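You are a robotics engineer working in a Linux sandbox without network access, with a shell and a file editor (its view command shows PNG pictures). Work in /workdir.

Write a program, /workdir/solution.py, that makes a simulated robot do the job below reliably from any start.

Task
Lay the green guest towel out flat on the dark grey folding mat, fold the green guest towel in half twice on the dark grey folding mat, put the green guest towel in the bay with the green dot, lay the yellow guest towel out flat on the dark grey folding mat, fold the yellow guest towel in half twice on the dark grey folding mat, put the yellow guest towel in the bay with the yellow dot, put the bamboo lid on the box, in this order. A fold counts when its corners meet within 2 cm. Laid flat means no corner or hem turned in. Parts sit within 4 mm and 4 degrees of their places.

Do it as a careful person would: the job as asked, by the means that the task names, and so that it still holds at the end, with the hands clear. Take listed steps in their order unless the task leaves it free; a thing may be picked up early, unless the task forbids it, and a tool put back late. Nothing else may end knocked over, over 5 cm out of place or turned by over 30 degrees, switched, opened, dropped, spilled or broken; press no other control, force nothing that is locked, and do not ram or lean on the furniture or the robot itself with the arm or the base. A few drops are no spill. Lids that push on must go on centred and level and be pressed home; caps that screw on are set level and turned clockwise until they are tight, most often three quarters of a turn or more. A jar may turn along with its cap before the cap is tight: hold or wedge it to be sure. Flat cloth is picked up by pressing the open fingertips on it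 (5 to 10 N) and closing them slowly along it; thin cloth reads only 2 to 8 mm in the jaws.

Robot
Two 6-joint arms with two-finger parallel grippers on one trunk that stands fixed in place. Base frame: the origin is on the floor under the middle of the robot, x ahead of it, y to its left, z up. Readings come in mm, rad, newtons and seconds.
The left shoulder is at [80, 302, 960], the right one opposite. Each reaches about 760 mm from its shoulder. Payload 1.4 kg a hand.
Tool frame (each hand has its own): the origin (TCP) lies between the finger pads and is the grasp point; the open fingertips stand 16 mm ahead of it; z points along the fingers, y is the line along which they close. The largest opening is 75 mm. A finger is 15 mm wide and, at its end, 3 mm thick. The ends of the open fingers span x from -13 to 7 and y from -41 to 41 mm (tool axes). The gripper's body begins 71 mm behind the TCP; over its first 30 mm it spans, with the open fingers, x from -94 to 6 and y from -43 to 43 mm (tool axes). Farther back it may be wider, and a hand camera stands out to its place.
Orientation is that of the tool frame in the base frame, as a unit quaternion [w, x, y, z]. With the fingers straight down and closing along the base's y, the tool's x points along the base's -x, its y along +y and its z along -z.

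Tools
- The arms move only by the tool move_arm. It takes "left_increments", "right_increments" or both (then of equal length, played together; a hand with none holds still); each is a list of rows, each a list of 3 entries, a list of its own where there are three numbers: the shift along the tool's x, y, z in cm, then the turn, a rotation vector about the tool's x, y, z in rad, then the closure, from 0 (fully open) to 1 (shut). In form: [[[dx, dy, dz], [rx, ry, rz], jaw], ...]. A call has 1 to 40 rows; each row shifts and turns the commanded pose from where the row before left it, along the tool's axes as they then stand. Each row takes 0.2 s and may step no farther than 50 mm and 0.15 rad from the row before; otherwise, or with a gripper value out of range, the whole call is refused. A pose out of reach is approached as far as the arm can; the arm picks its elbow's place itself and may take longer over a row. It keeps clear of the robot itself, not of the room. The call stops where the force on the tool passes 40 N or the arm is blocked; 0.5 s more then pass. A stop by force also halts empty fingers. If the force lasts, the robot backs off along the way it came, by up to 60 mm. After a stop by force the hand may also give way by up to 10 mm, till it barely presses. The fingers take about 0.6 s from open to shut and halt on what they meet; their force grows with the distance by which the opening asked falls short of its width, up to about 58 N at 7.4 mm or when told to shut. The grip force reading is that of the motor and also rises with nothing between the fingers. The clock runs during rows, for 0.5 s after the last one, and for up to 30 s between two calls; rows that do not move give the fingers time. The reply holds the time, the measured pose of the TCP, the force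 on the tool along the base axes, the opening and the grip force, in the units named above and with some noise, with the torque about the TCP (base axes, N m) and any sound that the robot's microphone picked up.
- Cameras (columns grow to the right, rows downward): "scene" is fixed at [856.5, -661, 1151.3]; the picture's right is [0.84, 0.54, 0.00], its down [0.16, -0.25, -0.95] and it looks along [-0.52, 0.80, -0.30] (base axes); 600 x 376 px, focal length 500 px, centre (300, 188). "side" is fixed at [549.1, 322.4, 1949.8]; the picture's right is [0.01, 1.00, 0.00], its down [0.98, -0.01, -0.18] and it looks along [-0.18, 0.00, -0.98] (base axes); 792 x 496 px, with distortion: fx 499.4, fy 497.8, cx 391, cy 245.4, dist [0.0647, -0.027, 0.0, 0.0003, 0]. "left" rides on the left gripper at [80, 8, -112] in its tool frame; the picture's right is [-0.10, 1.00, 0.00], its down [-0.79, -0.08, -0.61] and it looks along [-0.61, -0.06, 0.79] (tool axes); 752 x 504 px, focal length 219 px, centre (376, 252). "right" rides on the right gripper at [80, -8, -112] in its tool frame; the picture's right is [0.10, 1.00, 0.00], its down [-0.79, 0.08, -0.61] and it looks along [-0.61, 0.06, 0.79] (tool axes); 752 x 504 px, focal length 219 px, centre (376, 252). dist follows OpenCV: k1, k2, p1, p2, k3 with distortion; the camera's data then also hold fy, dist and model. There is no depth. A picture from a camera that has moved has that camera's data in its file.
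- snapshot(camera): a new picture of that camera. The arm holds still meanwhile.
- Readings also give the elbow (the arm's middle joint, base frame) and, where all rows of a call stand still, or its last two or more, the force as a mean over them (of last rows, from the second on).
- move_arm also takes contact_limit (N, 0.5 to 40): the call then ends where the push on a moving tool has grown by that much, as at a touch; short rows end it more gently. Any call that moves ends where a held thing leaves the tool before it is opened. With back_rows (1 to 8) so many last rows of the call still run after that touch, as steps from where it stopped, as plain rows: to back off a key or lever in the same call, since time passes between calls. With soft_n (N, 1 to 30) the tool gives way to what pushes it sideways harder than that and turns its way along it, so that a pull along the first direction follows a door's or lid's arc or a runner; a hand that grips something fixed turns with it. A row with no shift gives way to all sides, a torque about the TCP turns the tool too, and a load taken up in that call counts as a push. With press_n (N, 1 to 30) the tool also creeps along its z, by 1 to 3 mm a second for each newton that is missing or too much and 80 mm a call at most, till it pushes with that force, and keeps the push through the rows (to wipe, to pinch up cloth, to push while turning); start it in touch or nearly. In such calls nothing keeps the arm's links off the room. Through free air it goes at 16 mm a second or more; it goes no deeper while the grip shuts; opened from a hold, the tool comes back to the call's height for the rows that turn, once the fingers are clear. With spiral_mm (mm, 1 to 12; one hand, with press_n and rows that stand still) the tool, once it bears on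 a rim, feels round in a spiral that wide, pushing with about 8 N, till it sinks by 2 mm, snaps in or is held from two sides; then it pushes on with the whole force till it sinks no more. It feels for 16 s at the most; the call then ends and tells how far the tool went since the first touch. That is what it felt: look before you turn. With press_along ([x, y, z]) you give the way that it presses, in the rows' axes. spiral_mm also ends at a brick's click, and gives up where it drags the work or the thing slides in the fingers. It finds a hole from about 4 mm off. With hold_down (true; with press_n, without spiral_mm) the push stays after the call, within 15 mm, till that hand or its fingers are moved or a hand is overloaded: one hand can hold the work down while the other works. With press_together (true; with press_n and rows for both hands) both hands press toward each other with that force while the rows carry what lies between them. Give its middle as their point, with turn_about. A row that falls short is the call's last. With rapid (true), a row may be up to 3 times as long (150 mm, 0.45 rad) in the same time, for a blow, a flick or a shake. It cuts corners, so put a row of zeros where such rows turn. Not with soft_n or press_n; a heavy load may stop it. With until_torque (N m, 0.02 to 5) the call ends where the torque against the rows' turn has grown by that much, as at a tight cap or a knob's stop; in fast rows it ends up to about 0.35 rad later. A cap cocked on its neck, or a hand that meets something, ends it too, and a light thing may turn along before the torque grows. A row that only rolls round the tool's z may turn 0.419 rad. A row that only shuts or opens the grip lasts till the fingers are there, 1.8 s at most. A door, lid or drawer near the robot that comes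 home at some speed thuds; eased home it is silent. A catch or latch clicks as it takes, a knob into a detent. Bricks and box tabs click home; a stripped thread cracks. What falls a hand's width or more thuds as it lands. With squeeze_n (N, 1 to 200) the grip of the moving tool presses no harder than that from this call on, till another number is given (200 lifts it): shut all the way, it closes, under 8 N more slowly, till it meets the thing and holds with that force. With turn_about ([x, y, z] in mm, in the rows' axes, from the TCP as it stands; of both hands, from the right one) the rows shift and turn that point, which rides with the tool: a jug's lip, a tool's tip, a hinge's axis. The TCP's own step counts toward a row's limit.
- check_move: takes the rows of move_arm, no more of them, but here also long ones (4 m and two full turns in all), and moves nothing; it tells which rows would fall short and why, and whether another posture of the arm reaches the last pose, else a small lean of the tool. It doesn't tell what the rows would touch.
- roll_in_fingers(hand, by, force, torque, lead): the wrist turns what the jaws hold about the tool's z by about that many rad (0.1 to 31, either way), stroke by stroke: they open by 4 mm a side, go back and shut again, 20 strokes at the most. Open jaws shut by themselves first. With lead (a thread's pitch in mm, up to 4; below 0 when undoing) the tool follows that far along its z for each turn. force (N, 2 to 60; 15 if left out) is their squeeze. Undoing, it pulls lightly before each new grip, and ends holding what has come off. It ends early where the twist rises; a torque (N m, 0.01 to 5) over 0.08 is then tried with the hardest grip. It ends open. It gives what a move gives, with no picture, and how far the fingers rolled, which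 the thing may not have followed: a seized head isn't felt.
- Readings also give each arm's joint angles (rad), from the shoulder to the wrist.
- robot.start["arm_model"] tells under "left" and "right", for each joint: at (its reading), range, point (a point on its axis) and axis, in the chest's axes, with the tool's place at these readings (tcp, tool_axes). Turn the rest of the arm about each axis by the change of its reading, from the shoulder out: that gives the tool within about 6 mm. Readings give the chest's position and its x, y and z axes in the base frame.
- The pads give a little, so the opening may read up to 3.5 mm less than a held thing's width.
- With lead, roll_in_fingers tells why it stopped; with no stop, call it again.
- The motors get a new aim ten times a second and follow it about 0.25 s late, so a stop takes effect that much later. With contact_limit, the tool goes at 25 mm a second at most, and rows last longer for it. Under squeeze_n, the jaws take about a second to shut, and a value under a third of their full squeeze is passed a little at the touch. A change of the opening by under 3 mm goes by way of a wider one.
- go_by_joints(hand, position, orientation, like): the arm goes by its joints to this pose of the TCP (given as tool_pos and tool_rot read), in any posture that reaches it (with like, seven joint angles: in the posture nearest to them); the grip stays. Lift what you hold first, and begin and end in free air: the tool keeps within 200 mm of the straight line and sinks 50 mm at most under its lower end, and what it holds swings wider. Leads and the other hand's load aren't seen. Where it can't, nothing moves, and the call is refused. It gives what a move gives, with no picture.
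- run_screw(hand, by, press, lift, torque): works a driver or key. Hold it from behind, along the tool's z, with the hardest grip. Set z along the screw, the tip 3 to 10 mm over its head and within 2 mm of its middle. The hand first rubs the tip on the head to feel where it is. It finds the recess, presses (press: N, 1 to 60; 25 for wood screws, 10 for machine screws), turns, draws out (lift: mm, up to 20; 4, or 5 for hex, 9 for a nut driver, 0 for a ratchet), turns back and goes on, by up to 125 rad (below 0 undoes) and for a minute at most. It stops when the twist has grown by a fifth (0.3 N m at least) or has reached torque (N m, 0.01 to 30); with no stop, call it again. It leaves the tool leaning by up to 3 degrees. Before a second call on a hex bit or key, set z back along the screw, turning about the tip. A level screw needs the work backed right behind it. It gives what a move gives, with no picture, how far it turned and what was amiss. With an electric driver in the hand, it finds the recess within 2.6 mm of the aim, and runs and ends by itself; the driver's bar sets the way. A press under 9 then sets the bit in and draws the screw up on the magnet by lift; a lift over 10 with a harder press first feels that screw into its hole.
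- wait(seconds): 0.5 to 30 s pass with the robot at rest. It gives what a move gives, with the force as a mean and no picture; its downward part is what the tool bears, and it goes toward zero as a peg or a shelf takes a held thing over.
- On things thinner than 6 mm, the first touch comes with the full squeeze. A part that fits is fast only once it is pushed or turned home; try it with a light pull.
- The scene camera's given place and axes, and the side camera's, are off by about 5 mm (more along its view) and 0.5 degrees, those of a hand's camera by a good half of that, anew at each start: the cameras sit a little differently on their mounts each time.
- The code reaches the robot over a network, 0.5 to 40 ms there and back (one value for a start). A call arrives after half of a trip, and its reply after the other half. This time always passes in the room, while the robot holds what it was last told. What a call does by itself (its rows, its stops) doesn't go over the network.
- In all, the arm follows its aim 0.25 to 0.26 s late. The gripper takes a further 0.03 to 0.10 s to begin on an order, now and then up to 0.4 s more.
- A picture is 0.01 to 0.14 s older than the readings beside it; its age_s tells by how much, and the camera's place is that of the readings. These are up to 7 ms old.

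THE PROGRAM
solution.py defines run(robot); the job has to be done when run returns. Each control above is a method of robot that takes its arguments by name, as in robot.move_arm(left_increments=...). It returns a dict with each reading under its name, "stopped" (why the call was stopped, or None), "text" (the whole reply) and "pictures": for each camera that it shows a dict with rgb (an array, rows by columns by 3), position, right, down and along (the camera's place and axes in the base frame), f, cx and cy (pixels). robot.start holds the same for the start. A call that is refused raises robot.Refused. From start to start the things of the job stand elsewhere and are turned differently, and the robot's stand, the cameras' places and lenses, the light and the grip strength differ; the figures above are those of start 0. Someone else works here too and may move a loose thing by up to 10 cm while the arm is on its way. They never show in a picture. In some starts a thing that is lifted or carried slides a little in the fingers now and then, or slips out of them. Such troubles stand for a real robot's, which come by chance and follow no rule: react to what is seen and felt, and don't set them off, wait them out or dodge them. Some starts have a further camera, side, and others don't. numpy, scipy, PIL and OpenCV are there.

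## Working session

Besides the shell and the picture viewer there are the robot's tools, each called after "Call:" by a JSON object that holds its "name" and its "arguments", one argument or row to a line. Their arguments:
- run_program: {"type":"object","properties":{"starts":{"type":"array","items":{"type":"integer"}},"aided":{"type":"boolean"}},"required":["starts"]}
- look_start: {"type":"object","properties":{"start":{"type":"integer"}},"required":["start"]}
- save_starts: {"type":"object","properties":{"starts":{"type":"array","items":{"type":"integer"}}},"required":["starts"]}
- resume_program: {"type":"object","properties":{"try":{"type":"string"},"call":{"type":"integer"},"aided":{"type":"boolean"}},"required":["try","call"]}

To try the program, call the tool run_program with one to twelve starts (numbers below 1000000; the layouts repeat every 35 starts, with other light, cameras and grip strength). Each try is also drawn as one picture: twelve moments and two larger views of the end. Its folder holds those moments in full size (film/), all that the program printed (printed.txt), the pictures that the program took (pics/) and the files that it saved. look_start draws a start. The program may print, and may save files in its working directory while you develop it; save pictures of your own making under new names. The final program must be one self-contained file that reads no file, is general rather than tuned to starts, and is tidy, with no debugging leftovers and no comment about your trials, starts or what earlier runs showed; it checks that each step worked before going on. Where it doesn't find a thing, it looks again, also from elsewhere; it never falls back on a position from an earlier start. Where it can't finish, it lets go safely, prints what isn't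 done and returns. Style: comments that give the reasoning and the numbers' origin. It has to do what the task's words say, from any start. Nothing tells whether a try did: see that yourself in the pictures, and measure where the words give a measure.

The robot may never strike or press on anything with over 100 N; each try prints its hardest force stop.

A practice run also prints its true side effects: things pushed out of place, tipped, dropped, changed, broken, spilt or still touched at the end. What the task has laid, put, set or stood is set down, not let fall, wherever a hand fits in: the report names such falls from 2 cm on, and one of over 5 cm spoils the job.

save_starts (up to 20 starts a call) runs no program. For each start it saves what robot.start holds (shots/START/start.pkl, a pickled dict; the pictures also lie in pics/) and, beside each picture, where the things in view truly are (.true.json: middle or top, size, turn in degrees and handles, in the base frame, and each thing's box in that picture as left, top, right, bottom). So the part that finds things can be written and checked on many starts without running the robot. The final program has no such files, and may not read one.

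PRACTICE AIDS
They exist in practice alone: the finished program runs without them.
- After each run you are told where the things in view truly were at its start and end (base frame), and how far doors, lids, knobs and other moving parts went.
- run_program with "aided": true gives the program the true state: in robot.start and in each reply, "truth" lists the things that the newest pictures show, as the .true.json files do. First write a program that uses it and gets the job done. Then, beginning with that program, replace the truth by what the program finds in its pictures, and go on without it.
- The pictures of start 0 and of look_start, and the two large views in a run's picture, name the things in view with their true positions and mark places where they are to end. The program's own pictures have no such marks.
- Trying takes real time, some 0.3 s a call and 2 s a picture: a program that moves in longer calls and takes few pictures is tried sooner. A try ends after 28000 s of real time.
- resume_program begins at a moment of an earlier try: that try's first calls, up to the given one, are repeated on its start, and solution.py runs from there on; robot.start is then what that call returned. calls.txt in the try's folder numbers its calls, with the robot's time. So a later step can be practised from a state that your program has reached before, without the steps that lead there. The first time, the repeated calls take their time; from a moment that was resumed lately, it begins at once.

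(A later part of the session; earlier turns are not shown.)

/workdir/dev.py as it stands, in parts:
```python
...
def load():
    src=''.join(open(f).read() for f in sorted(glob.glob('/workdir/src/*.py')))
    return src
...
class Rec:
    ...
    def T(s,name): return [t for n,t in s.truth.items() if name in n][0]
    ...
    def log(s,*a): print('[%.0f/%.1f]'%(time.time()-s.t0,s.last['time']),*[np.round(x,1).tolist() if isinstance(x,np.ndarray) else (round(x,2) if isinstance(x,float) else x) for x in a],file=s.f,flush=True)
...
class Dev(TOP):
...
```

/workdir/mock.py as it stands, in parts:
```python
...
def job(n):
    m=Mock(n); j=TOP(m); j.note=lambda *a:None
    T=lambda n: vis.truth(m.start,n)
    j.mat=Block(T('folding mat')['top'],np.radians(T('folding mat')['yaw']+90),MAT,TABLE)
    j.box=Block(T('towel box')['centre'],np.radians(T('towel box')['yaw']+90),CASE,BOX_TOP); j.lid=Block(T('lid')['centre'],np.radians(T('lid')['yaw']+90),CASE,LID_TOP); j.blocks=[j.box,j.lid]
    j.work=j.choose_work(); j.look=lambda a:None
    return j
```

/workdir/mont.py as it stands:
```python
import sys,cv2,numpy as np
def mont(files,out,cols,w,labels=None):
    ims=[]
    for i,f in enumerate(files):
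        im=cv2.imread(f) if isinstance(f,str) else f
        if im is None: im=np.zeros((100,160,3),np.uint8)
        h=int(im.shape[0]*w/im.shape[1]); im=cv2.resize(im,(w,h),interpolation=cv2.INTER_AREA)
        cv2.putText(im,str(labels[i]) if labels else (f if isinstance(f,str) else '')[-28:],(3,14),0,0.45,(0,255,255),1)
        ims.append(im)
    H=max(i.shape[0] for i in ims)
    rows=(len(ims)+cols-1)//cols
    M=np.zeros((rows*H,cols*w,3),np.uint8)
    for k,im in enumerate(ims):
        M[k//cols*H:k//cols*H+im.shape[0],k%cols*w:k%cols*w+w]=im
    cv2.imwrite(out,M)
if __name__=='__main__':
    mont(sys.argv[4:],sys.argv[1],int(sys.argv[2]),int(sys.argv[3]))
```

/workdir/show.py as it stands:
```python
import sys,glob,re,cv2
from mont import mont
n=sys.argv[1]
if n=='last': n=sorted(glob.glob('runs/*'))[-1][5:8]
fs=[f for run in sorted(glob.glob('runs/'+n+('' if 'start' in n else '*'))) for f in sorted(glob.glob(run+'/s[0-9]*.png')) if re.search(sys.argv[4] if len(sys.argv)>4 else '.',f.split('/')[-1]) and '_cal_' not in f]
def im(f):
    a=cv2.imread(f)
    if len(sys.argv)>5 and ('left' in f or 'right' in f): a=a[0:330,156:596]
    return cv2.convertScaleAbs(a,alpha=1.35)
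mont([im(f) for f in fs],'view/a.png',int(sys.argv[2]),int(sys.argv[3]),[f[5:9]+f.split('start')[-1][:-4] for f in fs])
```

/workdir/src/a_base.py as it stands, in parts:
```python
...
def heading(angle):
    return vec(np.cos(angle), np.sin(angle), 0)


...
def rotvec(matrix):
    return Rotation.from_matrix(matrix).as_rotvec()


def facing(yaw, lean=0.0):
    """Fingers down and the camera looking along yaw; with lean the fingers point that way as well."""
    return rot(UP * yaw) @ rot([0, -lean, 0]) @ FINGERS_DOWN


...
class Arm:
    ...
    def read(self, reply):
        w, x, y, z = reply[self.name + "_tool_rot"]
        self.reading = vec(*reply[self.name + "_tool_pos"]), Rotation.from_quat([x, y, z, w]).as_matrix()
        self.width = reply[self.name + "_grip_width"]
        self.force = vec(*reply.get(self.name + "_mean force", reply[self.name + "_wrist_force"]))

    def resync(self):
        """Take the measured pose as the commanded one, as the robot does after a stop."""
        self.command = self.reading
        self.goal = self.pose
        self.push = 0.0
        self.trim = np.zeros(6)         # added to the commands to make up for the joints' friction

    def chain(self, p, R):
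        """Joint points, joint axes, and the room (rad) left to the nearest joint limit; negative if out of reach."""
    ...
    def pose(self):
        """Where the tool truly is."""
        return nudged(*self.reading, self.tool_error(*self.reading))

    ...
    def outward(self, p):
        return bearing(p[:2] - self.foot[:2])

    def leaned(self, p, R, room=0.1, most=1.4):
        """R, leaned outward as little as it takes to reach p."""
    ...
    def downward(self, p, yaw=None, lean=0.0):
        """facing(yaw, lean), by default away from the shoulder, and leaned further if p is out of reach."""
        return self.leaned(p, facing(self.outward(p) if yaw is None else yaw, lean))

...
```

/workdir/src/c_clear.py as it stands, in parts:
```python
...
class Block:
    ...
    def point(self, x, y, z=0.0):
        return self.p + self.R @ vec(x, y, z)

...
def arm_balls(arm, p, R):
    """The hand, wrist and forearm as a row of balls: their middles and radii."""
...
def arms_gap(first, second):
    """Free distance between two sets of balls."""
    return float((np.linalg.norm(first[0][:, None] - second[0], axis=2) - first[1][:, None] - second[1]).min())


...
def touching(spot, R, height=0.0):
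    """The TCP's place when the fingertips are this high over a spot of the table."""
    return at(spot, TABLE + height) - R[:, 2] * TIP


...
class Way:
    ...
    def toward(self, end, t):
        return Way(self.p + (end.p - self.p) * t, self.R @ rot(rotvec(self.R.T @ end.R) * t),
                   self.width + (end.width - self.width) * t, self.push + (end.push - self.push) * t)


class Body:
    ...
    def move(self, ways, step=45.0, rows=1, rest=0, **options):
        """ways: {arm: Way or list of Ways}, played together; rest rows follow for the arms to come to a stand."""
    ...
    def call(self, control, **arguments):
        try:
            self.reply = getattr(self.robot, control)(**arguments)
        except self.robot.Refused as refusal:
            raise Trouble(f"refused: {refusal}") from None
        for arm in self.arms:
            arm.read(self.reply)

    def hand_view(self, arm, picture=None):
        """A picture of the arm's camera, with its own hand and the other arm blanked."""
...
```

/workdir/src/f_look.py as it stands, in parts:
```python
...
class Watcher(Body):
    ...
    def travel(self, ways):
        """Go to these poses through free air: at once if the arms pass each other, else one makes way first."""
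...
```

View /workdir/view/a.png

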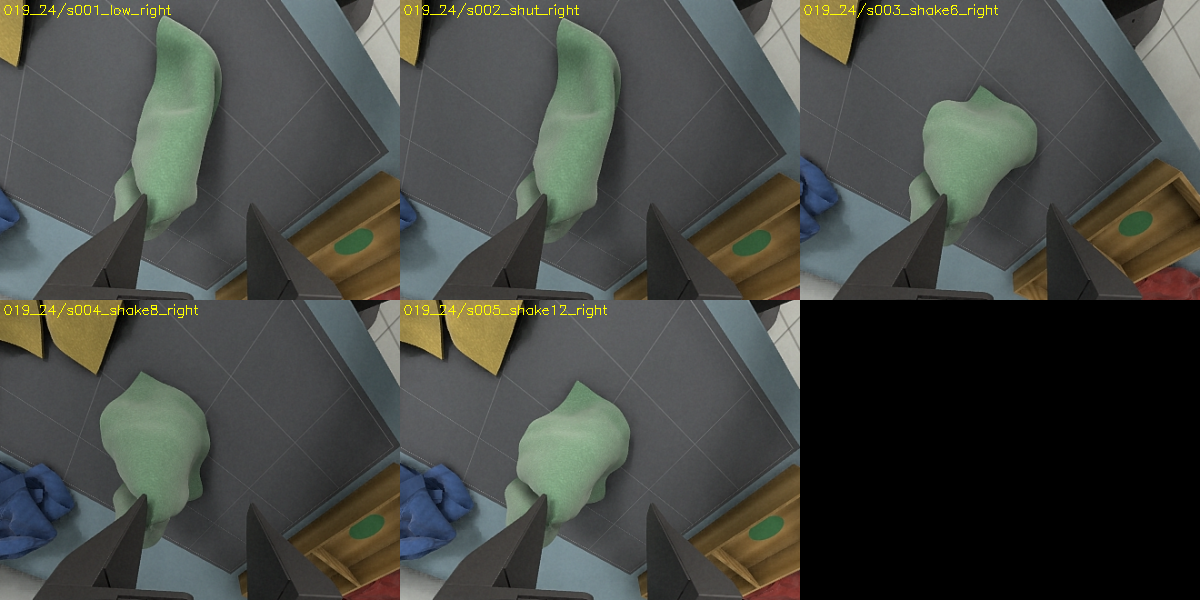

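```bash
cd /workdir; cat > solution.py <<'E'
import sys,re; sys.path.insert(0,'/workdir')
from dev import *
def run(robot):
    d=Dev(robot,('018_start24',77)); d.rec.quiet=False
    L,R=d.arms; L.jaw=R.jaw=0
    def st(tag):
        d.rec.tag=tag; d.hand_view(R); d.log(tag,d.rec.T('green guest')['top_z'],R.pose[0])
    p=d.work.point(0,-20,130)
    d.travel({R:Way(p,R.downward(p,None,0.4)),L:Way(q:=vec(270,360,1000),L.downward(q,0,.2))}); st('low')
    z=[[0,0,0],[0,0,0],0]
    for amp,ax in ((10,2),(12,1)):
        a=[0,0,0]; a[ax]=-amp; b=[-x for x in a]
        d.call('move_arm',right_increments=[[a,[0,0,0],0],z,[b,[0,0,0],0],z]*3+[z],rapid=True); st('shake%d'%amp)
    R.resync()
    way=-heading(d.work.yaw+np.pi/2)
    path=[d.work.point(0,y,z+18) for y,z in ((80,200),(20,120),(-60,40),(-110,15))]
    d.move({R:[Way(p,R.downward(p,np.pi/2,0.3)) for p in path]},step=30); st('laid')
    spot=d.work.point(0,20); Rl=facing(-np.pi/2+0.5,0.4)
    d.move({L:[Way(touching(spot,Rl,80),Rl,0),Way(touching(spot,Rl,20))]},step=30)
    d.move({L:Way(touching(spot,Rl,0),push=10)},rows=3); st('pinned')
    d.move({R:[Way(R.goal[0]-R.goal[1][:,2]*60),Way(R.goal[0]-R.goal[1][:,2]*160)]},step=20); st('pulled')
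    d.move({L:Way(touching(spot,Rl,100),push=0)},rows=3); st('end')
    # arm-to-arm limits
    rng=np.random.default_rng(0); out=[]
    d.move({a:Way(p:=vec(350,200*a.side,950),a.downward(p,0,.3),55) for a in d.arms},rest=2)
    while len(out)<260:
        c=vec(rng.uniform(330,500),rng.uniform(-100,80),rng.uniform(790,900)); h=heading(rng.uniform(0,np.pi))*rng.uniform(40,110)
        P={a:(c+h*a.side,facing(a.outward(c)+rng.uniform(-1.8,1.8),rng.uniform(-.2,.7))) for a in d.arms}
        if min(a.chain(*P[a])[2] for a in d.arms)<0.12: continue
        g=arms_gap(*(arm_balls(a,*P[a]) for a in d.arms))
        if not -20<g<40: continue
        w=float(rng.choice([0,55]))
        rows={a.name+'_increments':[[(a.command[1].T@(P[a][0]-a.command[0])/10).tolist(),rotvec(a.command[1].T@P[a][1]).tolist(),1-w/75]] for a in d.arms}
        r=robot.check_move(**rows); out.append((P[L],P[R],w,g,r['text']))
    pickle.dump(out,open('checks.pkl','wb'))
E
```

```text
(no output)
```

Call:
{"name": "resume_program", "arguments": {
  "try": "018_start24",
  "call": 77,
  "aided": true
}}

```text
start 24: the program crashed; ended at 141 s after 8 calls; force stops 0; side effects: towel green is still touched; picture: runs/020_start24/film.png
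truly, at the start (base frame, mm): green guest towel middle [544.0, 17.0, 759.0], its own corners [[536.0, 76.0, 743.0], [471.0, 21.0, 743.0], [553.0, -100.0, 743.0], [643.0, 99.0, 779.0]], 40% lying open; dark grey folding mat top [465.0, -145.0, 740.0], turned -90.0 degrees; bay with the green dot top [385.0, 215.0, 746.0], turned -90.0 degrees; yellow guest towel middle [427.0, -282.0, 754.0], its own corners [[472.0, -280.0, 743.0], [375.0, -340.0, 743.0], [416.0, -246.0, 769.0], [556.0, -195.0, 743.0]], 49% lying open; bay with the yellow dot top [555.0, 215.0, 746.0], turned -90.0 degrees; bamboo lid middle [449.0, -477.0, 758.0], turned -86.0 degrees; bamboo towel box middle [470.0, 215.0, 767.0], turned -90.0 degrees
truly, at the end (base frame, mm): green guest towel middle [445.0, -64.0, 758.0], its own corners [[449.0, 62.0, 743.0], [474.0, 9.0, 743.0], [515.0, -47.0, 743.0], [459.0, 4.0, 769.0]], 34% lying open; dark grey folding mat top [465.0, -145.0, 740.0], turned -90.0 degrees; bay with the green dot top [385.0, 215.0, 746.0], turned -90.0 degrees; yellow guest towel middle [397.0, -349.0, 757.0], its own corners [[493.0, -333.0, 743.0], [469.0, -365.0, 748.0], [470.0, -278.0, 743.0], [271.0, -324.0, 776.0]], 36% lying open; bay with the yellow dot top [555.0, 215.0, 746.0], turned -90.0 degrees; bamboo lid middle [449.0, -477.0, 758.0], turned -86.0 degrees; red t-shirt middle [480.0, 478.0, 770.0], its own corners (two of the hem, then the upper outer ends) [[432.0, 643.0, 750.0], [497.0, 558.0, 810.0], [608.0, 521.0, 751.0], [381.0, 571.0, 782.0]], the middle of its top edge [543.0, 328.0, 752.0], 19% lying open; bamboo towel box middle [470.0, 215.0, 767.0], turned -90.0 degrees; blue t-shirt middle [777.0, -378.0, 780.0], its own corners (two of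 the hem, then the upper outer ends) [[788.0, -375.0, 789.0], [744.0, -516.0, 781.0], [789.0, -407.0, 840.0], [635.0, -281.0, 743.0]], the middle of its top edge [681.0, -366.0, 768.0], 15% lying open
Traceback (most recent call last):
  File "solution.py", line 19, in run
    d.move({L:[Way(touching(spot,Rl,80),Rl,0),Way(touching(spot,Rl,20))]},step=30)
    ~~~~~~^^^^^^^^^^^^^^^^^^^^^^^^^^^^^^^^^^^^^^^^^^^^^^^^^^^^^^^^^^^^^^^^^^^^^^^^
  File "src", line 561, in move
    paths = self.plan(ways, step, rows)
  File "src", line 556, in plan
    raise Trouble("the arms would meet")
dev.Trouble: the arms would meet
```

```bash
cd /workdir; cat runs/020_start24/log.txt | cut -c1-200; python3 show.py 020 4 300 . crop; python3 - <<'E'
import pickle,numpy as np
O=pickle.load(open('runs/020_start24/checks.pkl','rb'))
print(O[0][4]); print([o[4] for o in O if 'other arm' in o[4]][0])
for w in (0,55):
  for lo in range(-20,40,5):
    s=[('other arm' in o[4]) for o in O if lo<=o[3]<lo+5 and o[2]==w]; print(w,lo,sum(s),len(s),end=' | ')
  print()
E
```

```text
[6/130.6] #78 L 8 [276, 358, 1004] F [0.1, -0.3, 0.2] w 75.1 0.0 R 8 [422, -80, 869] F [-0.2, -0.5, 0.1] w 74.8 0.0
[7/130.6] low 871.0 [416.9, -80.2, 870.4]
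[17/133.9] #80 R 13 [420, -79, 859] F [0.2, 0.2, -0.6] w 74.8 0.0
[18/133.9] shake10 860.0 [414.6, -79.5, 860.4]
[31/137.1] #82 R 13 [427, -74, 865] F [1.6, 2.5, -0.2] w 74.8 0.0
[33/137.1] shake12 867.0 [421.8, -74.2, 866.4]
[47/141.4] #84 R 18 [422, -170, 776] F [2.2, 0.4, 0.4] w 74.8 0.1
[48/141.4] laid 788.0 [417.5, -170.5, 777.7]Traceback (most recent call last):
  File "<stdin>", line 2, in <module>
FileNotFoundError: [Errno 2] No such file or directory: 'runs/020_start24/checks.pkl'
```

View /workdir/view/a.png

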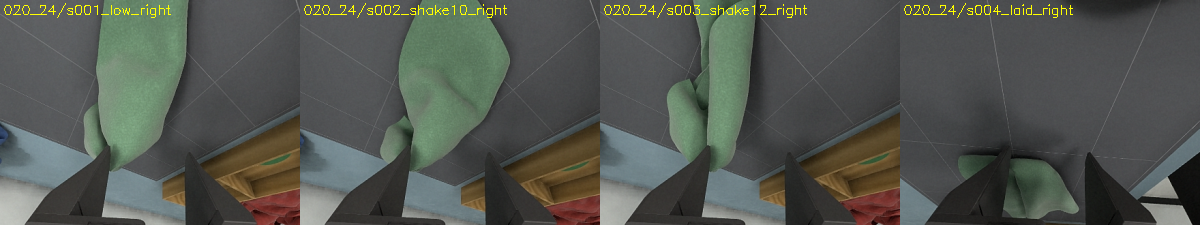

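```bash
cd /workdir; python3 - <<'E'
s=open('solution.py').read()
a=s.index("    p=d.work.point(0,-20,130)"); b=s.index("    # arm-to-arm")
s=s[:a]+'''    spot=d.work.point(10,30); Rl=facing(-np.pi/2+0.5,0.6)
    d.travel({L:Way(touching(spot,Rl,80),Rl,0),R:Way(R.goal[0]+vec(0,-25,0))})
    d.move({L:Way(touching(spot,Rl,20))},step=30)
    d.move({L:Way(touching(spot,Rl,0),push=10)},rows=3); st('pinned')
    d.move({R:[Way(R.goal[0]-R.goal[1][:,2]*60),Way(R.goal[0]-R.goal[1][:,2]*160)]},step=20); st('pulled')
    d.move({L:Way(touching(spot,Rl,100),push=0)},rows=3); st('end')
'''+s[b:]
s=s.replace("('018_start24',77)","('018_start24',85)").replace("    d.move({a:Way(p:=vec(350","    d.travel({a:Way(p:=vec(350").replace("for a in d.arms},rest=2)","for a in d.arms})")
open('solution.py','w').write(s)
E
tail -3 runs/020_start24/calls.txt
```

```text
83 137.1 s snapshot
84 141.4 s move_arm
85 141.4 s snapshot
```

Call:
{"name": "resume_program", "arguments": {
  "try": "020_start24",
  "call": 85,
  "aided": true
}}

```text
start 24: the program ran to its end; ended at 165 s after 269 calls; force stops 0; side effects: towel green is still touched; picture: runs/021_start24/film.png
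truly, at the start (base frame, mm): green guest towel middle [544.0, 17.0, 759.0], its own corners [[536.0, 76.0, 743.0], [471.0, 21.0, 743.0], [553.0, -100.0, 743.0], [643.0, 99.0, 779.0]], 40% lying open; dark grey folding mat top [465.0, -145.0, 740.0], turned -90.0 degrees; bay with the green dot top [385.0, 215.0, 746.0], turned -90.0 degrees; yellow guest towel middle [427.0, -282.0, 754.0], its own corners [[472.0, -280.0, 743.0], [375.0, -340.0, 743.0], [416.0, -246.0, 769.0], [556.0, -195.0, 743.0]], 49% lying open; bay with the yellow dot top [555.0, 215.0, 746.0], turned -90.0 degrees; bamboo lid middle [449.0, -477.0, 758.0], turned -86.0 degrees; bamboo towel box middle [470.0, 215.0, 767.0], turned -90.0 degrees
truly, at the end (base frame, mm): green guest towel middle [368.0, -220.0, 841.0], its own corners [[415.0, -153.0, 743.0], [349.0, -229.0, 743.0], [390.0, -268.0, 819.0], [397.0, -222.0, 787.0]], 19% lying open; dark grey folding mat top [465.0, -145.0, 740.0], turned -90.0 degrees; bay with the green dot top [385.0, 215.0, 746.0], turned -90.0 degrees; yellow guest towel middle [397.0, -349.0, 757.0], its own corners [[493.0, -333.0, 743.0], [469.0, -365.0, 748.0], [470.0, -278.0, 743.0], [271.0, -324.0, 776.0]], 36% lying open; bay with the yellow dot top [555.0, 215.0, 746.0], turned -90.0 degrees; bamboo lid middle [449.0, -477.0, 758.0], turned -86.0 degrees; bamboo towel box middle [470.0, 215.0, 767.0], turned -90.0 degrees; red t-shirt middle [480.0, 478.0, 770.0], its own corners (two of the hem, then the upper outer ends) [[432.0, 643.0, 750.0], [497.0, 558.0, 810.0], [608.0, 521.0, 751.0], [381.0, 571.0, 782.0]], the middle of its top edge [543.0, 328.0, 752.0], 19% lying open
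```

```bash
cd /workdir; cat runs/021_start24/log.txt | cut -c1-200; python3 show.py 021 4 300 . crop; python3 - <<'E'
import pickle,numpy as np
O=pickle.load(open('runs/021_start24/checks.pkl','rb'))
print(O[0][4]); print([o[4] for o in O if 'other arm' in o[4]][0])
for w in (0,55):
  for lo in range(-20,40,5):
    s=[('other arm' in o[4]) for o in O if lo<=o[3]<lo+5 and o[2]==w]; print(w,lo,sum(s),len(s),end=' | ')
  print()
E
```

```text
[8/144.3] #86 L 11 [431, -10, 834] F [-1.2, 1.6, -1.1] w 0.0 38.9 R 11 [421, -196, 774] F [0.9, 1.6, 0.1] w 74.8 0.1
[10/145.2] #87 L 2 [432, -11, 776] F [-1.3, 1.2, 1.5] w 0.0 38.6
[15/146.4] #88 L 3 [426, -6, 756] F [-2.2, 1.9, 14.5] w 0.0 38.8
[16/146.4] pinned 785.0 [416.0, -195.8, 776.3]
[26/149.1] #90 R 10 [419, -241, 927] F [-2.3, 0.8, -0.6] w 74.8 0.0
[28/149.1] pulled 928.0 [414.2, -240.6, 929.2]
[33/150.9] #92 L 6 [429, -12, 849] F [-3.7, 2.4, 0.0] w 0.0 38.7
[34/150.9] end 928.0 [414.2, -240.8, 929.1]
[44/154.2] #94 L 13 [356, 201, 947] F [1.0, 0.4, 0.4] w 55.4 0.1 R 13 [354, -201, 946] F [1.5, 0.9, 0.2] w 55.1 0.0
right hand would fall short: row 1 (row 1: the arm would meet the robot's body; short by 41.0 mm and 0.105 rad; no clear posture reaches the last pose from here; it does with the tool turned by [-0.07, 0.244, 0.0] rad about the base axes)
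left hand would fall short: row 1 (row 1: the arm would meet the other arm; short by 24.0 mm and 0.017 rad; another posture of the arm reaches the last pose)
right hand would fall short: row 1 (row 1: the arm would meet the other arm; short by 21.0 mm and 0.0 rad; another posture of the arm reaches the last pose)
0 -20 6 13 | 0 -15 4 12 | 0 -10 13 19 | 0 -5 3 12 | 0 0 5 15 | 0 5 3 12 | 0 10 4 9 | 0 15 0 8 | 0 20 0 9 | 0 25 0 8 | 0 30 1 8 | 0 35 0 5 | 
55 -20 4 12 | 55 -15 3 13 | 55 -10 1 8 | 55 -5 3 14 | 55 0 3 10 | 55 5 6 14 | 55 10 1 6 | 55 15 1 14 | 55 20 1 10 | 55 25 0 5 | 55 30 1 12 | 55 35 0 12 | 
```

View /workdir/view/a.png

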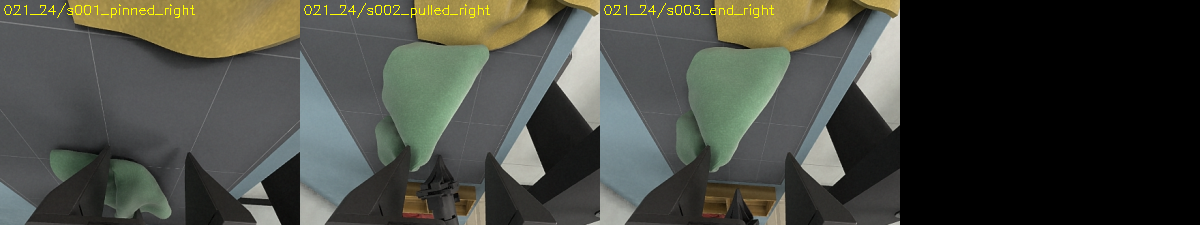

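```bash
cd /workdir; cat > solution.py <<'E'
import sys,re; sys.path.insert(0,'/workdir')
from dev import *
def run(robot):
    d=Dev(robot,('018_start24',85)); d.rec.quiet=False
    L,R=d.arms; L.jaw=R.jaw=0
    def st(tag):
        d.rec.tag=tag; d.hand_view(R); d.hand_view(L); d.log(tag,d.rec.T('green guest')['top_z'],R.pose[0])
    spot=vec(452,-45,740); Rl=facing(-np.pi/2+0.5,0.6)
    d.travel({L:Way(touching(spot,Rl,80),Rl,0),R:Way(R.goal[0]+vec(0,-10,0))}); st('over')
    d.move({L:Way(touching(spot,Rl,20))},step=30)
    d.move({L:Way(touching(spot,Rl,0),push=10)},rows=3); st('pinned')
    for k in range(6): d.move({R:Way(R.goal[0]-R.goal[1][:,2]*35)},step=20)
    st('pulled')
    d.move({L:Way(touching(spot,Rl,100),push=0)},rows=3); st('end')
E
cat > t3.py <<'E'
from mock import *
import re
from scipy.optimize import least_squares
j=job(24); L,R=j.arms
O=pickle.load(open('runs/021_start24/checks.pkl','rb'))
S={a:(p:=vec(350,200*a.side,950),a.downward(p,0,.3)) for a in j.arms}
D=[]
for pl,pr,w,g,t in O:
    if 'body' in t or 'joint' in t or 'reach:' in t: continue
    P={L:pl,R:pr}
    if 'other arm' in t:
        sh={a:float(m.group(1)) if (m:=re.search(a.name+r' hand would.*?short by ([\d.]+) mm',t)) else 0 for a in j.arms}
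        f={a:1-sh[a]/np.linalg.norm(P[a][0]-S[a][0]) for a in j.arms}
        Q={a:Way(*S[a],0,0).toward(Way(*P[a],0,0),f[a]) for a in j.arms}
        D.append((1,w,[(Q[a].p,Q[a].R) for a in j.arms],sh[L],sh[R]))
    else: D.append((0,w,[pl,pr],0,0))
print(len(D),sum(d[0] for d in D))
names='tip mid b+ b- f+ f- motor arm cam wrist hinge f.3 f.6'.split()
for d in D:
    if d[0]:
        A,B=[arm_balls(a,*q) for a,q in zip(j.arms,d[2])]; G=np.linalg.norm(A[0][:,None]-B[0],axis=2)-A[1][:,None]-B[1]; i,k=np.unravel_index(G.argmin(),G.shape)
        if G.min()>8: print(int(d[1]),int(G.min()),names[i],names[k],d[3:],end=' | ')
print(sorted(int(arms_gap(*[arm_balls(a,*q) for a,q in zip(j.arms,d[2])])) for d in D if d[0]))
E
python3 t3.py
```

```text
256 63
55 13 b- f+ (24.0, 21.0) | 0 16 f+ f+ (79.0, 35.0) | 0 8 f+ b+ (57.0, 51.0) | 0 20 f- b+ (45.0, 32.0) | 55 49 hinge wrist (0, 19.0) | 0 21 f- b+ (36.0, 25.0) | 0 17 b- f- (28.0, 7.0) | 55 11 f+ b+ (17.0, 17.0) | 0 27 b- f+ (19.0, 9.0) | 0 8 f- cam (0, 20.0) | 55 9 cam wrist (11.0, 4.0) | 0 16 b- f+ (5.0, 0) | 55 9 b- b+ (19.0, 10.0) | 0 14 f- cam (31.0, 37.0) | 55 21 hinge hinge (14.0, 0) | 0 17 f- f+ (4.0, 0) | 0 13 b- b+ (25.0, 21.0) | 0 32 f+ cam (39.0, 0) | 55 10 f- b- (10.0, 4.0) | 55 9 f- b- (7.0, 9.0) | 55 11 f- b+ (48.0, 33.0) | 55 17 b- f+ (11.0, 0) | 55 11 f- f+ (22.0, 10.0) | 55 27 f- cam (15.0, 20.0) | 55 31 cam f- (5.0, 69.0) | 0 9 cam cam (21.0, 11.0) | 0 10 f+ b+ (0, 5.0) | 55 10 b- f+ (0, 13.0) | 0 11 f+ f+ (48.0, 32.0) | 0 13 b- b+ (16.0, 10.0) | 0 18 b- f- (38.0, 21.0) | 0 14 f- cam (30.0, 20.0) | 0 23 b- f+ (53.0, 21.0) | [-27, -17, -13, -13, -12, -9, -8, -7, -7, -6, -5, -3, -2, -1, 0, 0, 1, 2, 2, 3, 4, 4, 5, 5, 5, 6, 6, 7, 7, 7, 8, 8, 9, 9, 9, 9, 10, 10, 10, 11, 11, 11, 11, 13, 13, 13, 14, 14, 16, 16, 17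, 17, 17, 18, 20, 21, 21, 23, 27, 27, 31, 32, 49]
```

Call:
{"name": "resume_program", "arguments": {
  "try": "020_start24",
  "call": 85,
  "aided": true
}}

```text
start 24: the program ran to its end; ended at 155 s after 18 calls; force stops 0; side effects: towel green is still touched; picture: runs/022_start24/film.png
truly, at the start (base frame, mm): green guest towel middle [544.0, 17.0, 759.0], its own corners [[536.0, 76.0, 743.0], [471.0, 21.0, 743.0], [553.0, -100.0, 743.0], [643.0, 99.0, 779.0]], 40% lying open; dark grey folding mat top [465.0, -145.0, 740.0], turned -90.0 degrees; bay with the green dot top [385.0, 215.0, 746.0], turned -90.0 degrees; yellow guest towel middle [427.0, -282.0, 754.0], its own corners [[472.0, -280.0, 743.0], [375.0, -340.0, 743.0], [416.0, -246.0, 769.0], [556.0, -195.0, 743.0]], 49% lying open; bay with the yellow dot top [555.0, 215.0, 746.0], turned -90.0 degrees; bamboo lid middle [449.0, -477.0, 758.0], turned -86.0 degrees; bamboo towel box middle [470.0, 215.0, 767.0], turned -90.0 degrees
truly, at the end (base frame, mm): green guest towel middle [452.0, -225.0, 869.0], its own corners [[464.0, -312.0, 755.0], [424.0, -187.0, 760.0], [497.0, -222.0, 847.0], [390.0, -202.0, 828.0]], 20% lying open; dark grey folding mat top [465.0, -145.0, 740.0], turned -90.0 degrees; bay with the green dot top [385.0, 215.0, 746.0], turned -90.0 degrees; yellow guest towel middle [397.0, -349.0, 757.0], its own corners [[494.0, -333.0, 743.0], [469.0, -365.0, 748.0], [470.0, -278.0, 743.0], [271.0, -324.0, 776.0]], 36% lying open; bay with the yellow dot top [555.0, 215.0, 746.0], turned -90.0 degrees; bamboo lid middle [449.0, -477.0, 758.0], turned -86.0 degrees; bamboo towel box middle [470.0, 215.0, 767.0], turned -90.0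 degrees; blue t-shirt middle [777.0, -378.0, 780.0], its own corners (two of the hem, then the upper outer ends) [[788.0, -375.0, 789.0], [744.0, -516.0, 781.0], [789.0, -407.0, 840.0], [635.0, -281.0, 743.0]], the middle of its top edge [681.0, -366.0, 768.0], 15% lying open
```

```bash
cd /workdir; cat runs/022_start24/log.txt | cut -c1-200; python3 show.py 022 4 300 . crop
```

```text
[9/144.5] #86 L 12 [452, -30, 836] F [-1.1, 0.9, 0.4] w 0.0 38.8 R 12 [421, -180, 775] F [1.4, 0.6, -0.1] w 74.8 0.0
[12/144.5] over 787.0 [416.2, -180.5, 777.0]
[14/145.7] #89 L 2 [455, -34, 777] F [-0.5, 1.6, 2.2] w 0.0 38.9
[19/146.8] #90 L 3 [456, -32, 760] F [-2.5, 2.9, 14.8] w 0.0 38.8
[22/146.8] pinned 781.0 [416.2, -180.5, 777.0]
[27/148.0] #93 R 2 [418, -186, 805] F [-0.3, 2.2, -0.9] w 74.8 0.1
[31/148.9] #94 R 2 [415, -188, 836] F [-0.2, 4.5, -5.5] w 74.8 0.1
[35/149.9] #95 R 2 [416, -200, 868] F [0.1, 2.8, -4.4] w 74.8 0.3
[39/150.8] #96 R 2 [415, -216, 902] F [-0.1, 1.2, -2.1] w 74.8 0.0
[42/151.8] #97 R 2 [414, -227, 934] F [-1.7, 2.5, -3.3] w 74.8 0.1
[46/152.8] #98 R 2 [419, -242, 974] F [-2.5, -0.2, -1.1] w 74.8 0.1
[49/152.8] pulled 974.0 [413.7, -240.8, 976.0]
[54/154.7] #101 L 6 [452, -30, 851] F [-1.7, 2.3, -0.7] w 0.0 38.5
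[56/154.7] end 974.0 [413.3, -240.9, 975.9]
```

View /workdir/view/a.png

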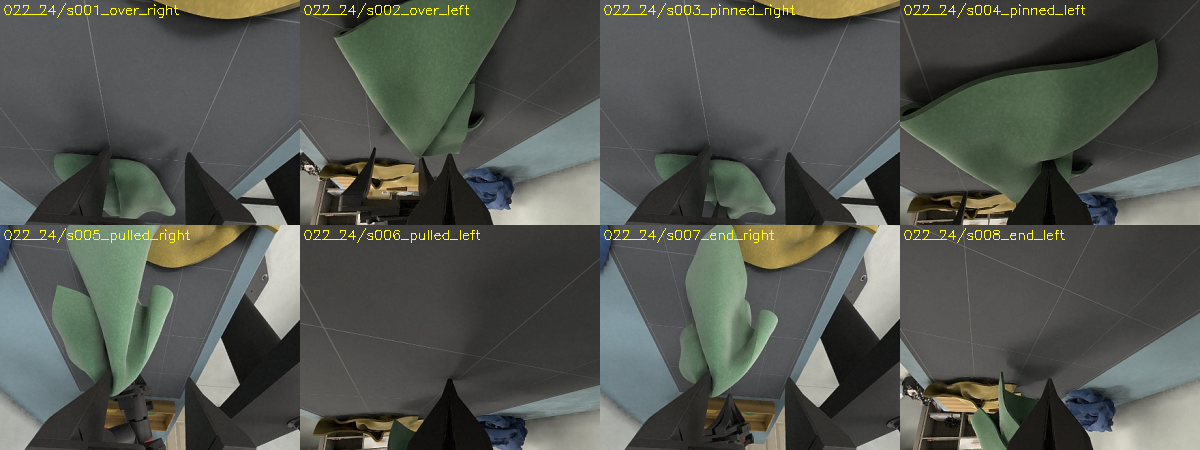

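```bash
cd /workdir; cat > solution.py <<'E'
import sys,re; sys.path.insert(0,'/workdir')
from dev import *
def run(robot):
    d=Dev(robot,('018_start24',85)); d.rec.quiet=False
    L,R=d.arms; L.jaw=R.jaw=0
    def st(tag):
        d.rec.tag=tag; d.hand_view(R); d.log(tag,d.rec.T('green guest')['top_z'],R.pose[0])
    spot=vec(455,-30,740); Rl=facing(-np.pi/2+0.5,0.6)
    d.travel({L:Way(touching(spot,Rl,80),Rl,55),R:Way(R.goal[0]+vec(0,-10,0))})
    d.move({L:Way(touching(spot,Rl,20))},step=30)
    d.move({L:Way(touching(spot,Rl,0),push=8)},rows=3)
    d.move({L:Way(width=0)},rows=6,rest=2); st('pinched')
    d.move({L:Way(L.goal[0]+UP*5,push=0)})
    for k in range(7):
        d.move({R:Way(R.goal[0]-R.goal[1][:,2]*30)},step=20)
        if k>1: st('pull%d'%k)
E

```

```text
(no output)
```

Call:
{"name": "resume_program", "arguments": {
  "try": "020_start24",
  "call": 85,
  "aided": true
}}

```text
start 24: the program ran to its end; ended at 163 s after 18 calls; force stops 0; side effects: towel green is still touched; picture: runs/023_start24/film.png
truly, at the start (base frame, mm): green guest towel middle [544.0, 17.0, 759.0], its own corners [[536.0, 76.0, 743.0], [471.0, 21.0, 743.0], [553.0, -100.0, 743.0], [643.0, 99.0, 779.0]], 40% lying open; dark grey folding mat top [465.0, -145.0, 740.0], turned -90.0 degrees; bay with the green dot top [385.0, 215.0, 746.0], turned -90.0 degrees; yellow guest towel middle [427.0, -282.0, 754.0], its own corners [[472.0, -280.0, 743.0], [375.0, -340.0, 743.0], [416.0, -246.0, 769.0], [556.0, -195.0, 743.0]], 49% lying open; bay with the yellow dot top [555.0, 215.0, 746.0], turned -90.0 degrees; bamboo lid middle [449.0, -477.0, 758.0], turned -86.0 degrees; bamboo towel box middle [470.0, 215.0, 767.0],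 turned -90.0 degrees
truly, at the end (base frame, mm): green guest towel middle [477.0, -139.0, 859.0], its own corners [[492.0, -35.0, 793.0], [496.0, -93.0, 817.0], [544.0, -177.0, 851.0], [481.0, -91.0, 829.0]], 20% lying open; dark grey folding mat top [465.0, -145.0, 740.0], turned -90.0 degrees; bay with the green dot top [385.0, 215.0, 746.0], turned -90.0 degrees; yellow guest towel middle [397.0, -349.0, 757.0], its own corners [[493.0, -333.0, 743.0], [469.0, -365.0, 748.0], [470.0, -278.0, 743.0], [271.0, -324.0, 776.0]], 36% lying open; bay with the yellow dot top [555.0, 215.0, 746.0], turned -90.0 degrees; bamboo lid middle [449.0, -477.0, 758.0], turned -86.0 degrees; bamboo towel box middle [470.0, 215.0, 767.0], turned -90.0 degrees; blue t-shirt middle [777.0, -378.0, 780.0], its own corners (two of the hem, then the upper outer ends) [[788.0, -375.0, 789.0], [744.0, -516.0, 781.0], [789.0, -407.0, 840.0], [635.0, -281.0, 743.0]], the middle of its top edge [681.0, -366.0, 768.0], 15% lying open
```

```bash
cd /workdir; cat runs/023_start24/log.txt | cut -c1-200; python3 show.py 023 3 330 . crop
```

```text
[11/145.0] #86 L 12 [455, -16, 837] F [-0.8, 0.5, 0.4] w 55.1 0.0 R 12 [421, -181, 775] F [1.2, 0.5, -0.1] w 74.8 0.0
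[14/146.0] #87 L 2 [458, -19, 776] F [-0.4, 1.3, 1.0] w 55.1 0.0
[20/147.1] #88 L 3 [453, -15, 758] F [-2.0, 3.9, 12.2] w 55.1 0.1
[60/154.5] #89 L 8 [452, -23, 759] F [-2.5, 2.4, 12.8] w 10.5 51.3
[62/154.5] pinched 782.0 [416.0, -181.0, 776.9]
[70/155.5] #91 L 2 [456, -25, 765] F [-1.5, 1.1, 2.0] w 10.0 49.0
[75/156.5] #92 R 2 [420, -188, 801] F [0.4, 0.7, -0.9] w 74.8 0.1
[81/157.5] #93 R 2 [419, -189, 829] F [1.8, 3.2, -2.7] w 74.8 0.3
[86/158.4] #94 R 2 [417, -193, 853] F [-2.0, 4.0, -3.7] w 75.1 0.4
[87/158.4] pull2 853.0 [412.2, -193.1, 854.7]
[92/159.5] #96 R 2 [416, -199, 878] F [0.3, 4.3, -6.0] w 75.1 0.4
[94/159.5] pull3 877.0 [411.3, -198.7, 880.0]
[100/160.5] #98 R 2 [417, -206, 904] F [1.6, 5.4, -9.2] w 75.1 1.1
[101/160.5] pull4 902.0 [412.2, -205.3, 905.3]
[106/161.6] #100 R 2 [420, -213, 930] F [6.7, 7.0, -7.3] w 75.1 0.7
[108/161.6] pull5 928.0 [415.4, -212.5, 931.1]
[113/162.6] #102 R 2 [422, -221, 953] F [6.3, 6.2, -10.2] w 75.1 1.0
[115/162.6] pull6 951.0 [416.8, -220.3, 954.9]
```

View /workdir/view/a.png

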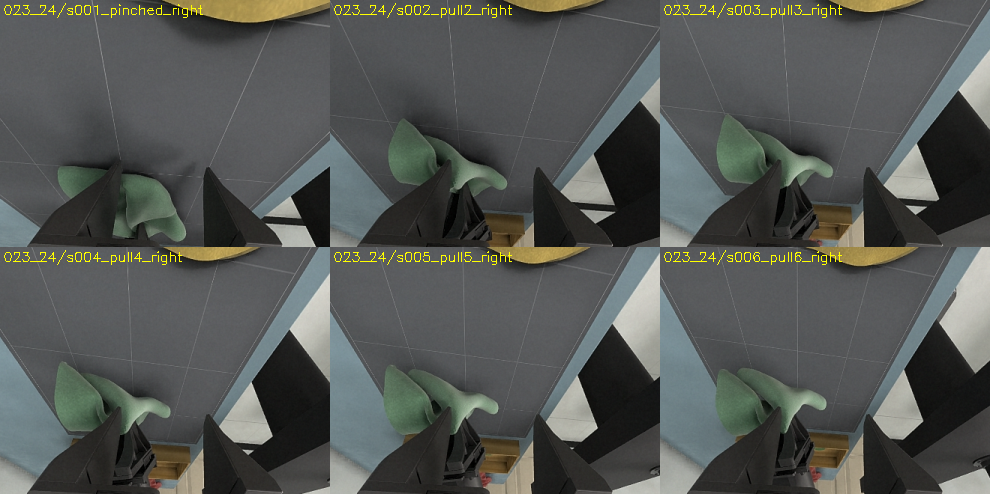

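```bash
cd /workdir; cat > solution.py <<'E'
import sys,re; sys.path.insert(0,'/workdir')
from dev import *
def run(robot):
    d=Dev(robot,('018_start24',91)); d.rec.quiet=False
    L,R=d.arms; R.jaw=0; L.jaw=1
    def st(tag):
        d.rec.tag=tag; d.hand_view(R); d.log(tag,d.rec.T('green guest')['top_z'],R.pose[0],'apart',np.linalg.norm(R.pose[0]-L.pose[0]))
    def at_(apart,rr,spin=0):
        W={}
        for a in d.arms:
            Rm=rot([-a.side*rr,0,0])@facing(-a.side*np.pi/2*0.6)@rot([0,0,spin*(a is R)]); p=vec(430,-90+a.side*apart/2,880); W[a]=Way(p,a.leaned(p,Rm))
        return W
    d.move({a:Way(at(a.goal[0],860)) for a in d.arms})
    d.move(at_(180,0.9)); st('up')
    for ap in (240,290,340,390,440):
        try: d.move(at_(ap,0.9),step=15)
        except Trouble as t: d.log(t)
        st('p%d'%ap)
E

```

```text
(no output)
```

Call:
{"name": "resume_program", "arguments": {
  "try": "023_start24",
  "call": 91,
  "aided": true
}}

```text
start 24: the program ran to its end; ended at 164 s after 13 calls; force stops 0; side effects: towel green is still touched; picture: runs/024_start24/film.png
truly, at the start (base frame, mm): green guest towel middle [544.0, 17.0, 759.0], its own corners [[536.0, 76.0, 743.0], [471.0, 21.0, 743.0], [553.0, -100.0, 743.0], [643.0, 99.0, 779.0]], 40% lying open; dark grey folding mat top [465.0, -145.0, 740.0], turned -90.0 degrees; bay with the green dot top [385.0, 215.0, 746.0], turned -90.0 degrees; yellow guest towel middle [427.0, -282.0, 754.0], its own corners [[472.0, -280.0, 743.0], [375.0, -340.0, 743.0], [416.0, -246.0, 769.0], [556.0, -195.0, 743.0]], 49% lying open; bay with the yellow dot top [555.0, 215.0, 746.0], turned -90.0 degrees; bamboo lid middle [449.0, -477.0, 758.0], turned -86.0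 degrees; bamboo towel box middle [470.0, 215.0, 767.0], turned -90.0 degrees
truly, at the end (base frame, mm): green guest towel middle [448.0, 106.0, 822.0], its own corners [[425.0, 204.0, 838.0], [439.0, 135.0, 853.0], [565.0, 97.0, 756.0], [431.0, 138.0, 870.0]], 20% lying open; dark grey folding mat top [465.0, -145.0, 740.0], turned -90.0 degrees; bay with the green dot top [385.0, 215.0, 746.0], turned -90.0 degrees; yellow guest towel middle [397.0, -349.0, 757.0], its own corners [[493.0, -333.0, 743.0], [469.0, -365.0, 748.0], [470.0, -278.0, 743.0], [271.0, -324.0, 776.0]], 36% lying open; bay with the yellow dot top [555.0, 215.0, 746.0], turned -90.0 degrees; bamboo lid middle [449.0, -477.0, 758.0], turned -86.0 degrees; bamboo towel box middle [470.0, 215.0, 767.0], turned -90.0 degrees; blue t-shirt middle [777.0, -378.0, 780.0], its own corners (two of the hem, then the upper outer ends) [[788.0, -375.0, 789.0], [744.0, -516.0, 781.0], [789.0, -407.0, 840.0], [635.0, -281.0, 743.0]], the middle of its top edge [681.0, -366.0, 768.0], 15% lying open; red t-shirt middle [480.0, 478.0, 770.0], its own corners (two of the hem, then the upper outer ends) [[432.0, 643.0, 750.0], [497.0, 558.0, 810.0], [608.0, 521.0, 751.0], [381.0, 571.0, 782.0]], the middle of its top edge [543.0, 328.0, 752.0], 19% lying open
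```

```bash
cd /workdir; cat runs/024_start24/log.txt | cut -c1-220; python3 show.py 024 3 330 . crop
```

```text
[8/156.7] #92 L 3 [454, -20, 850] F [-0.6, 0.0, -1.2] w 10.0 48.3 R 3 [420, -181, 858] F [0.1, 0.2, -1.3] w 74.8 0.0
[21/158.7] #93 L 7 [440, -2, 883] F [1.3, -3.9, -0.7] w 9.7 46.5 R 7 [430, -167, 889] F [0.0, 3.1, 0.8] w 74.8 0.1
[22/158.7] up 900.0 [424.3, -166.1, 889.3] apart 158.79
[28/159.8] #95 L 2 [438, 6, 893] F [3.6, -11.0, -1.1] w 9.5 46.4 R 2 [424, -175, 896] F [0.0, 9.9, -0.1] w 74.5 0.0
[29/159.8] p240 908.0 [418.4, -174.0, 896.3] apart 174.84
[35/160.8] #97 L 2 [438, 13, 900] F [6.3, -18.6, -1.2] w 9.5 45.6 R 2 [421, -179, 903] F [-3.1, 16.7, 0.3] w 74.5 0.1
[37/160.8] p290 916.0 [415.1, -177.8, 903.0] apart 186.13
[42/161.9] #99 L 2 [441, 18, 909] F [4.3, -25.6, -1.6] w 9.5 46.0 R 2 [421, -182, 911] F [-4.3, 25.3, 1.9] w 74.2 0.0
[44/161.9] p340 925.0 [414.5, -181.4, 911.0] apart 195.46
[50/162.9] #101 L 2 [441, 115, 882] F [2.3, 0.8, -1.1] w 9.5 44.9 R 2 [433, -292, 884] F [-1.1, -0.6, 0.1] w 74.8 0.1
[52/162.9] p390 891.0 [427.0, -290.7, 884.7] apart 401.71
[56/164.0] #103 L 2 [435, 137, 880] F [-1.4, 0.0, 0.0] w 9.5 45.1 R 2 [436, -311, 881] F [-1.0, 1.1, 0.1] w 74.8 0.0
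[57/164.0] p440 889.0 [430.8, -309.8, 881.6] apart 443.33
```

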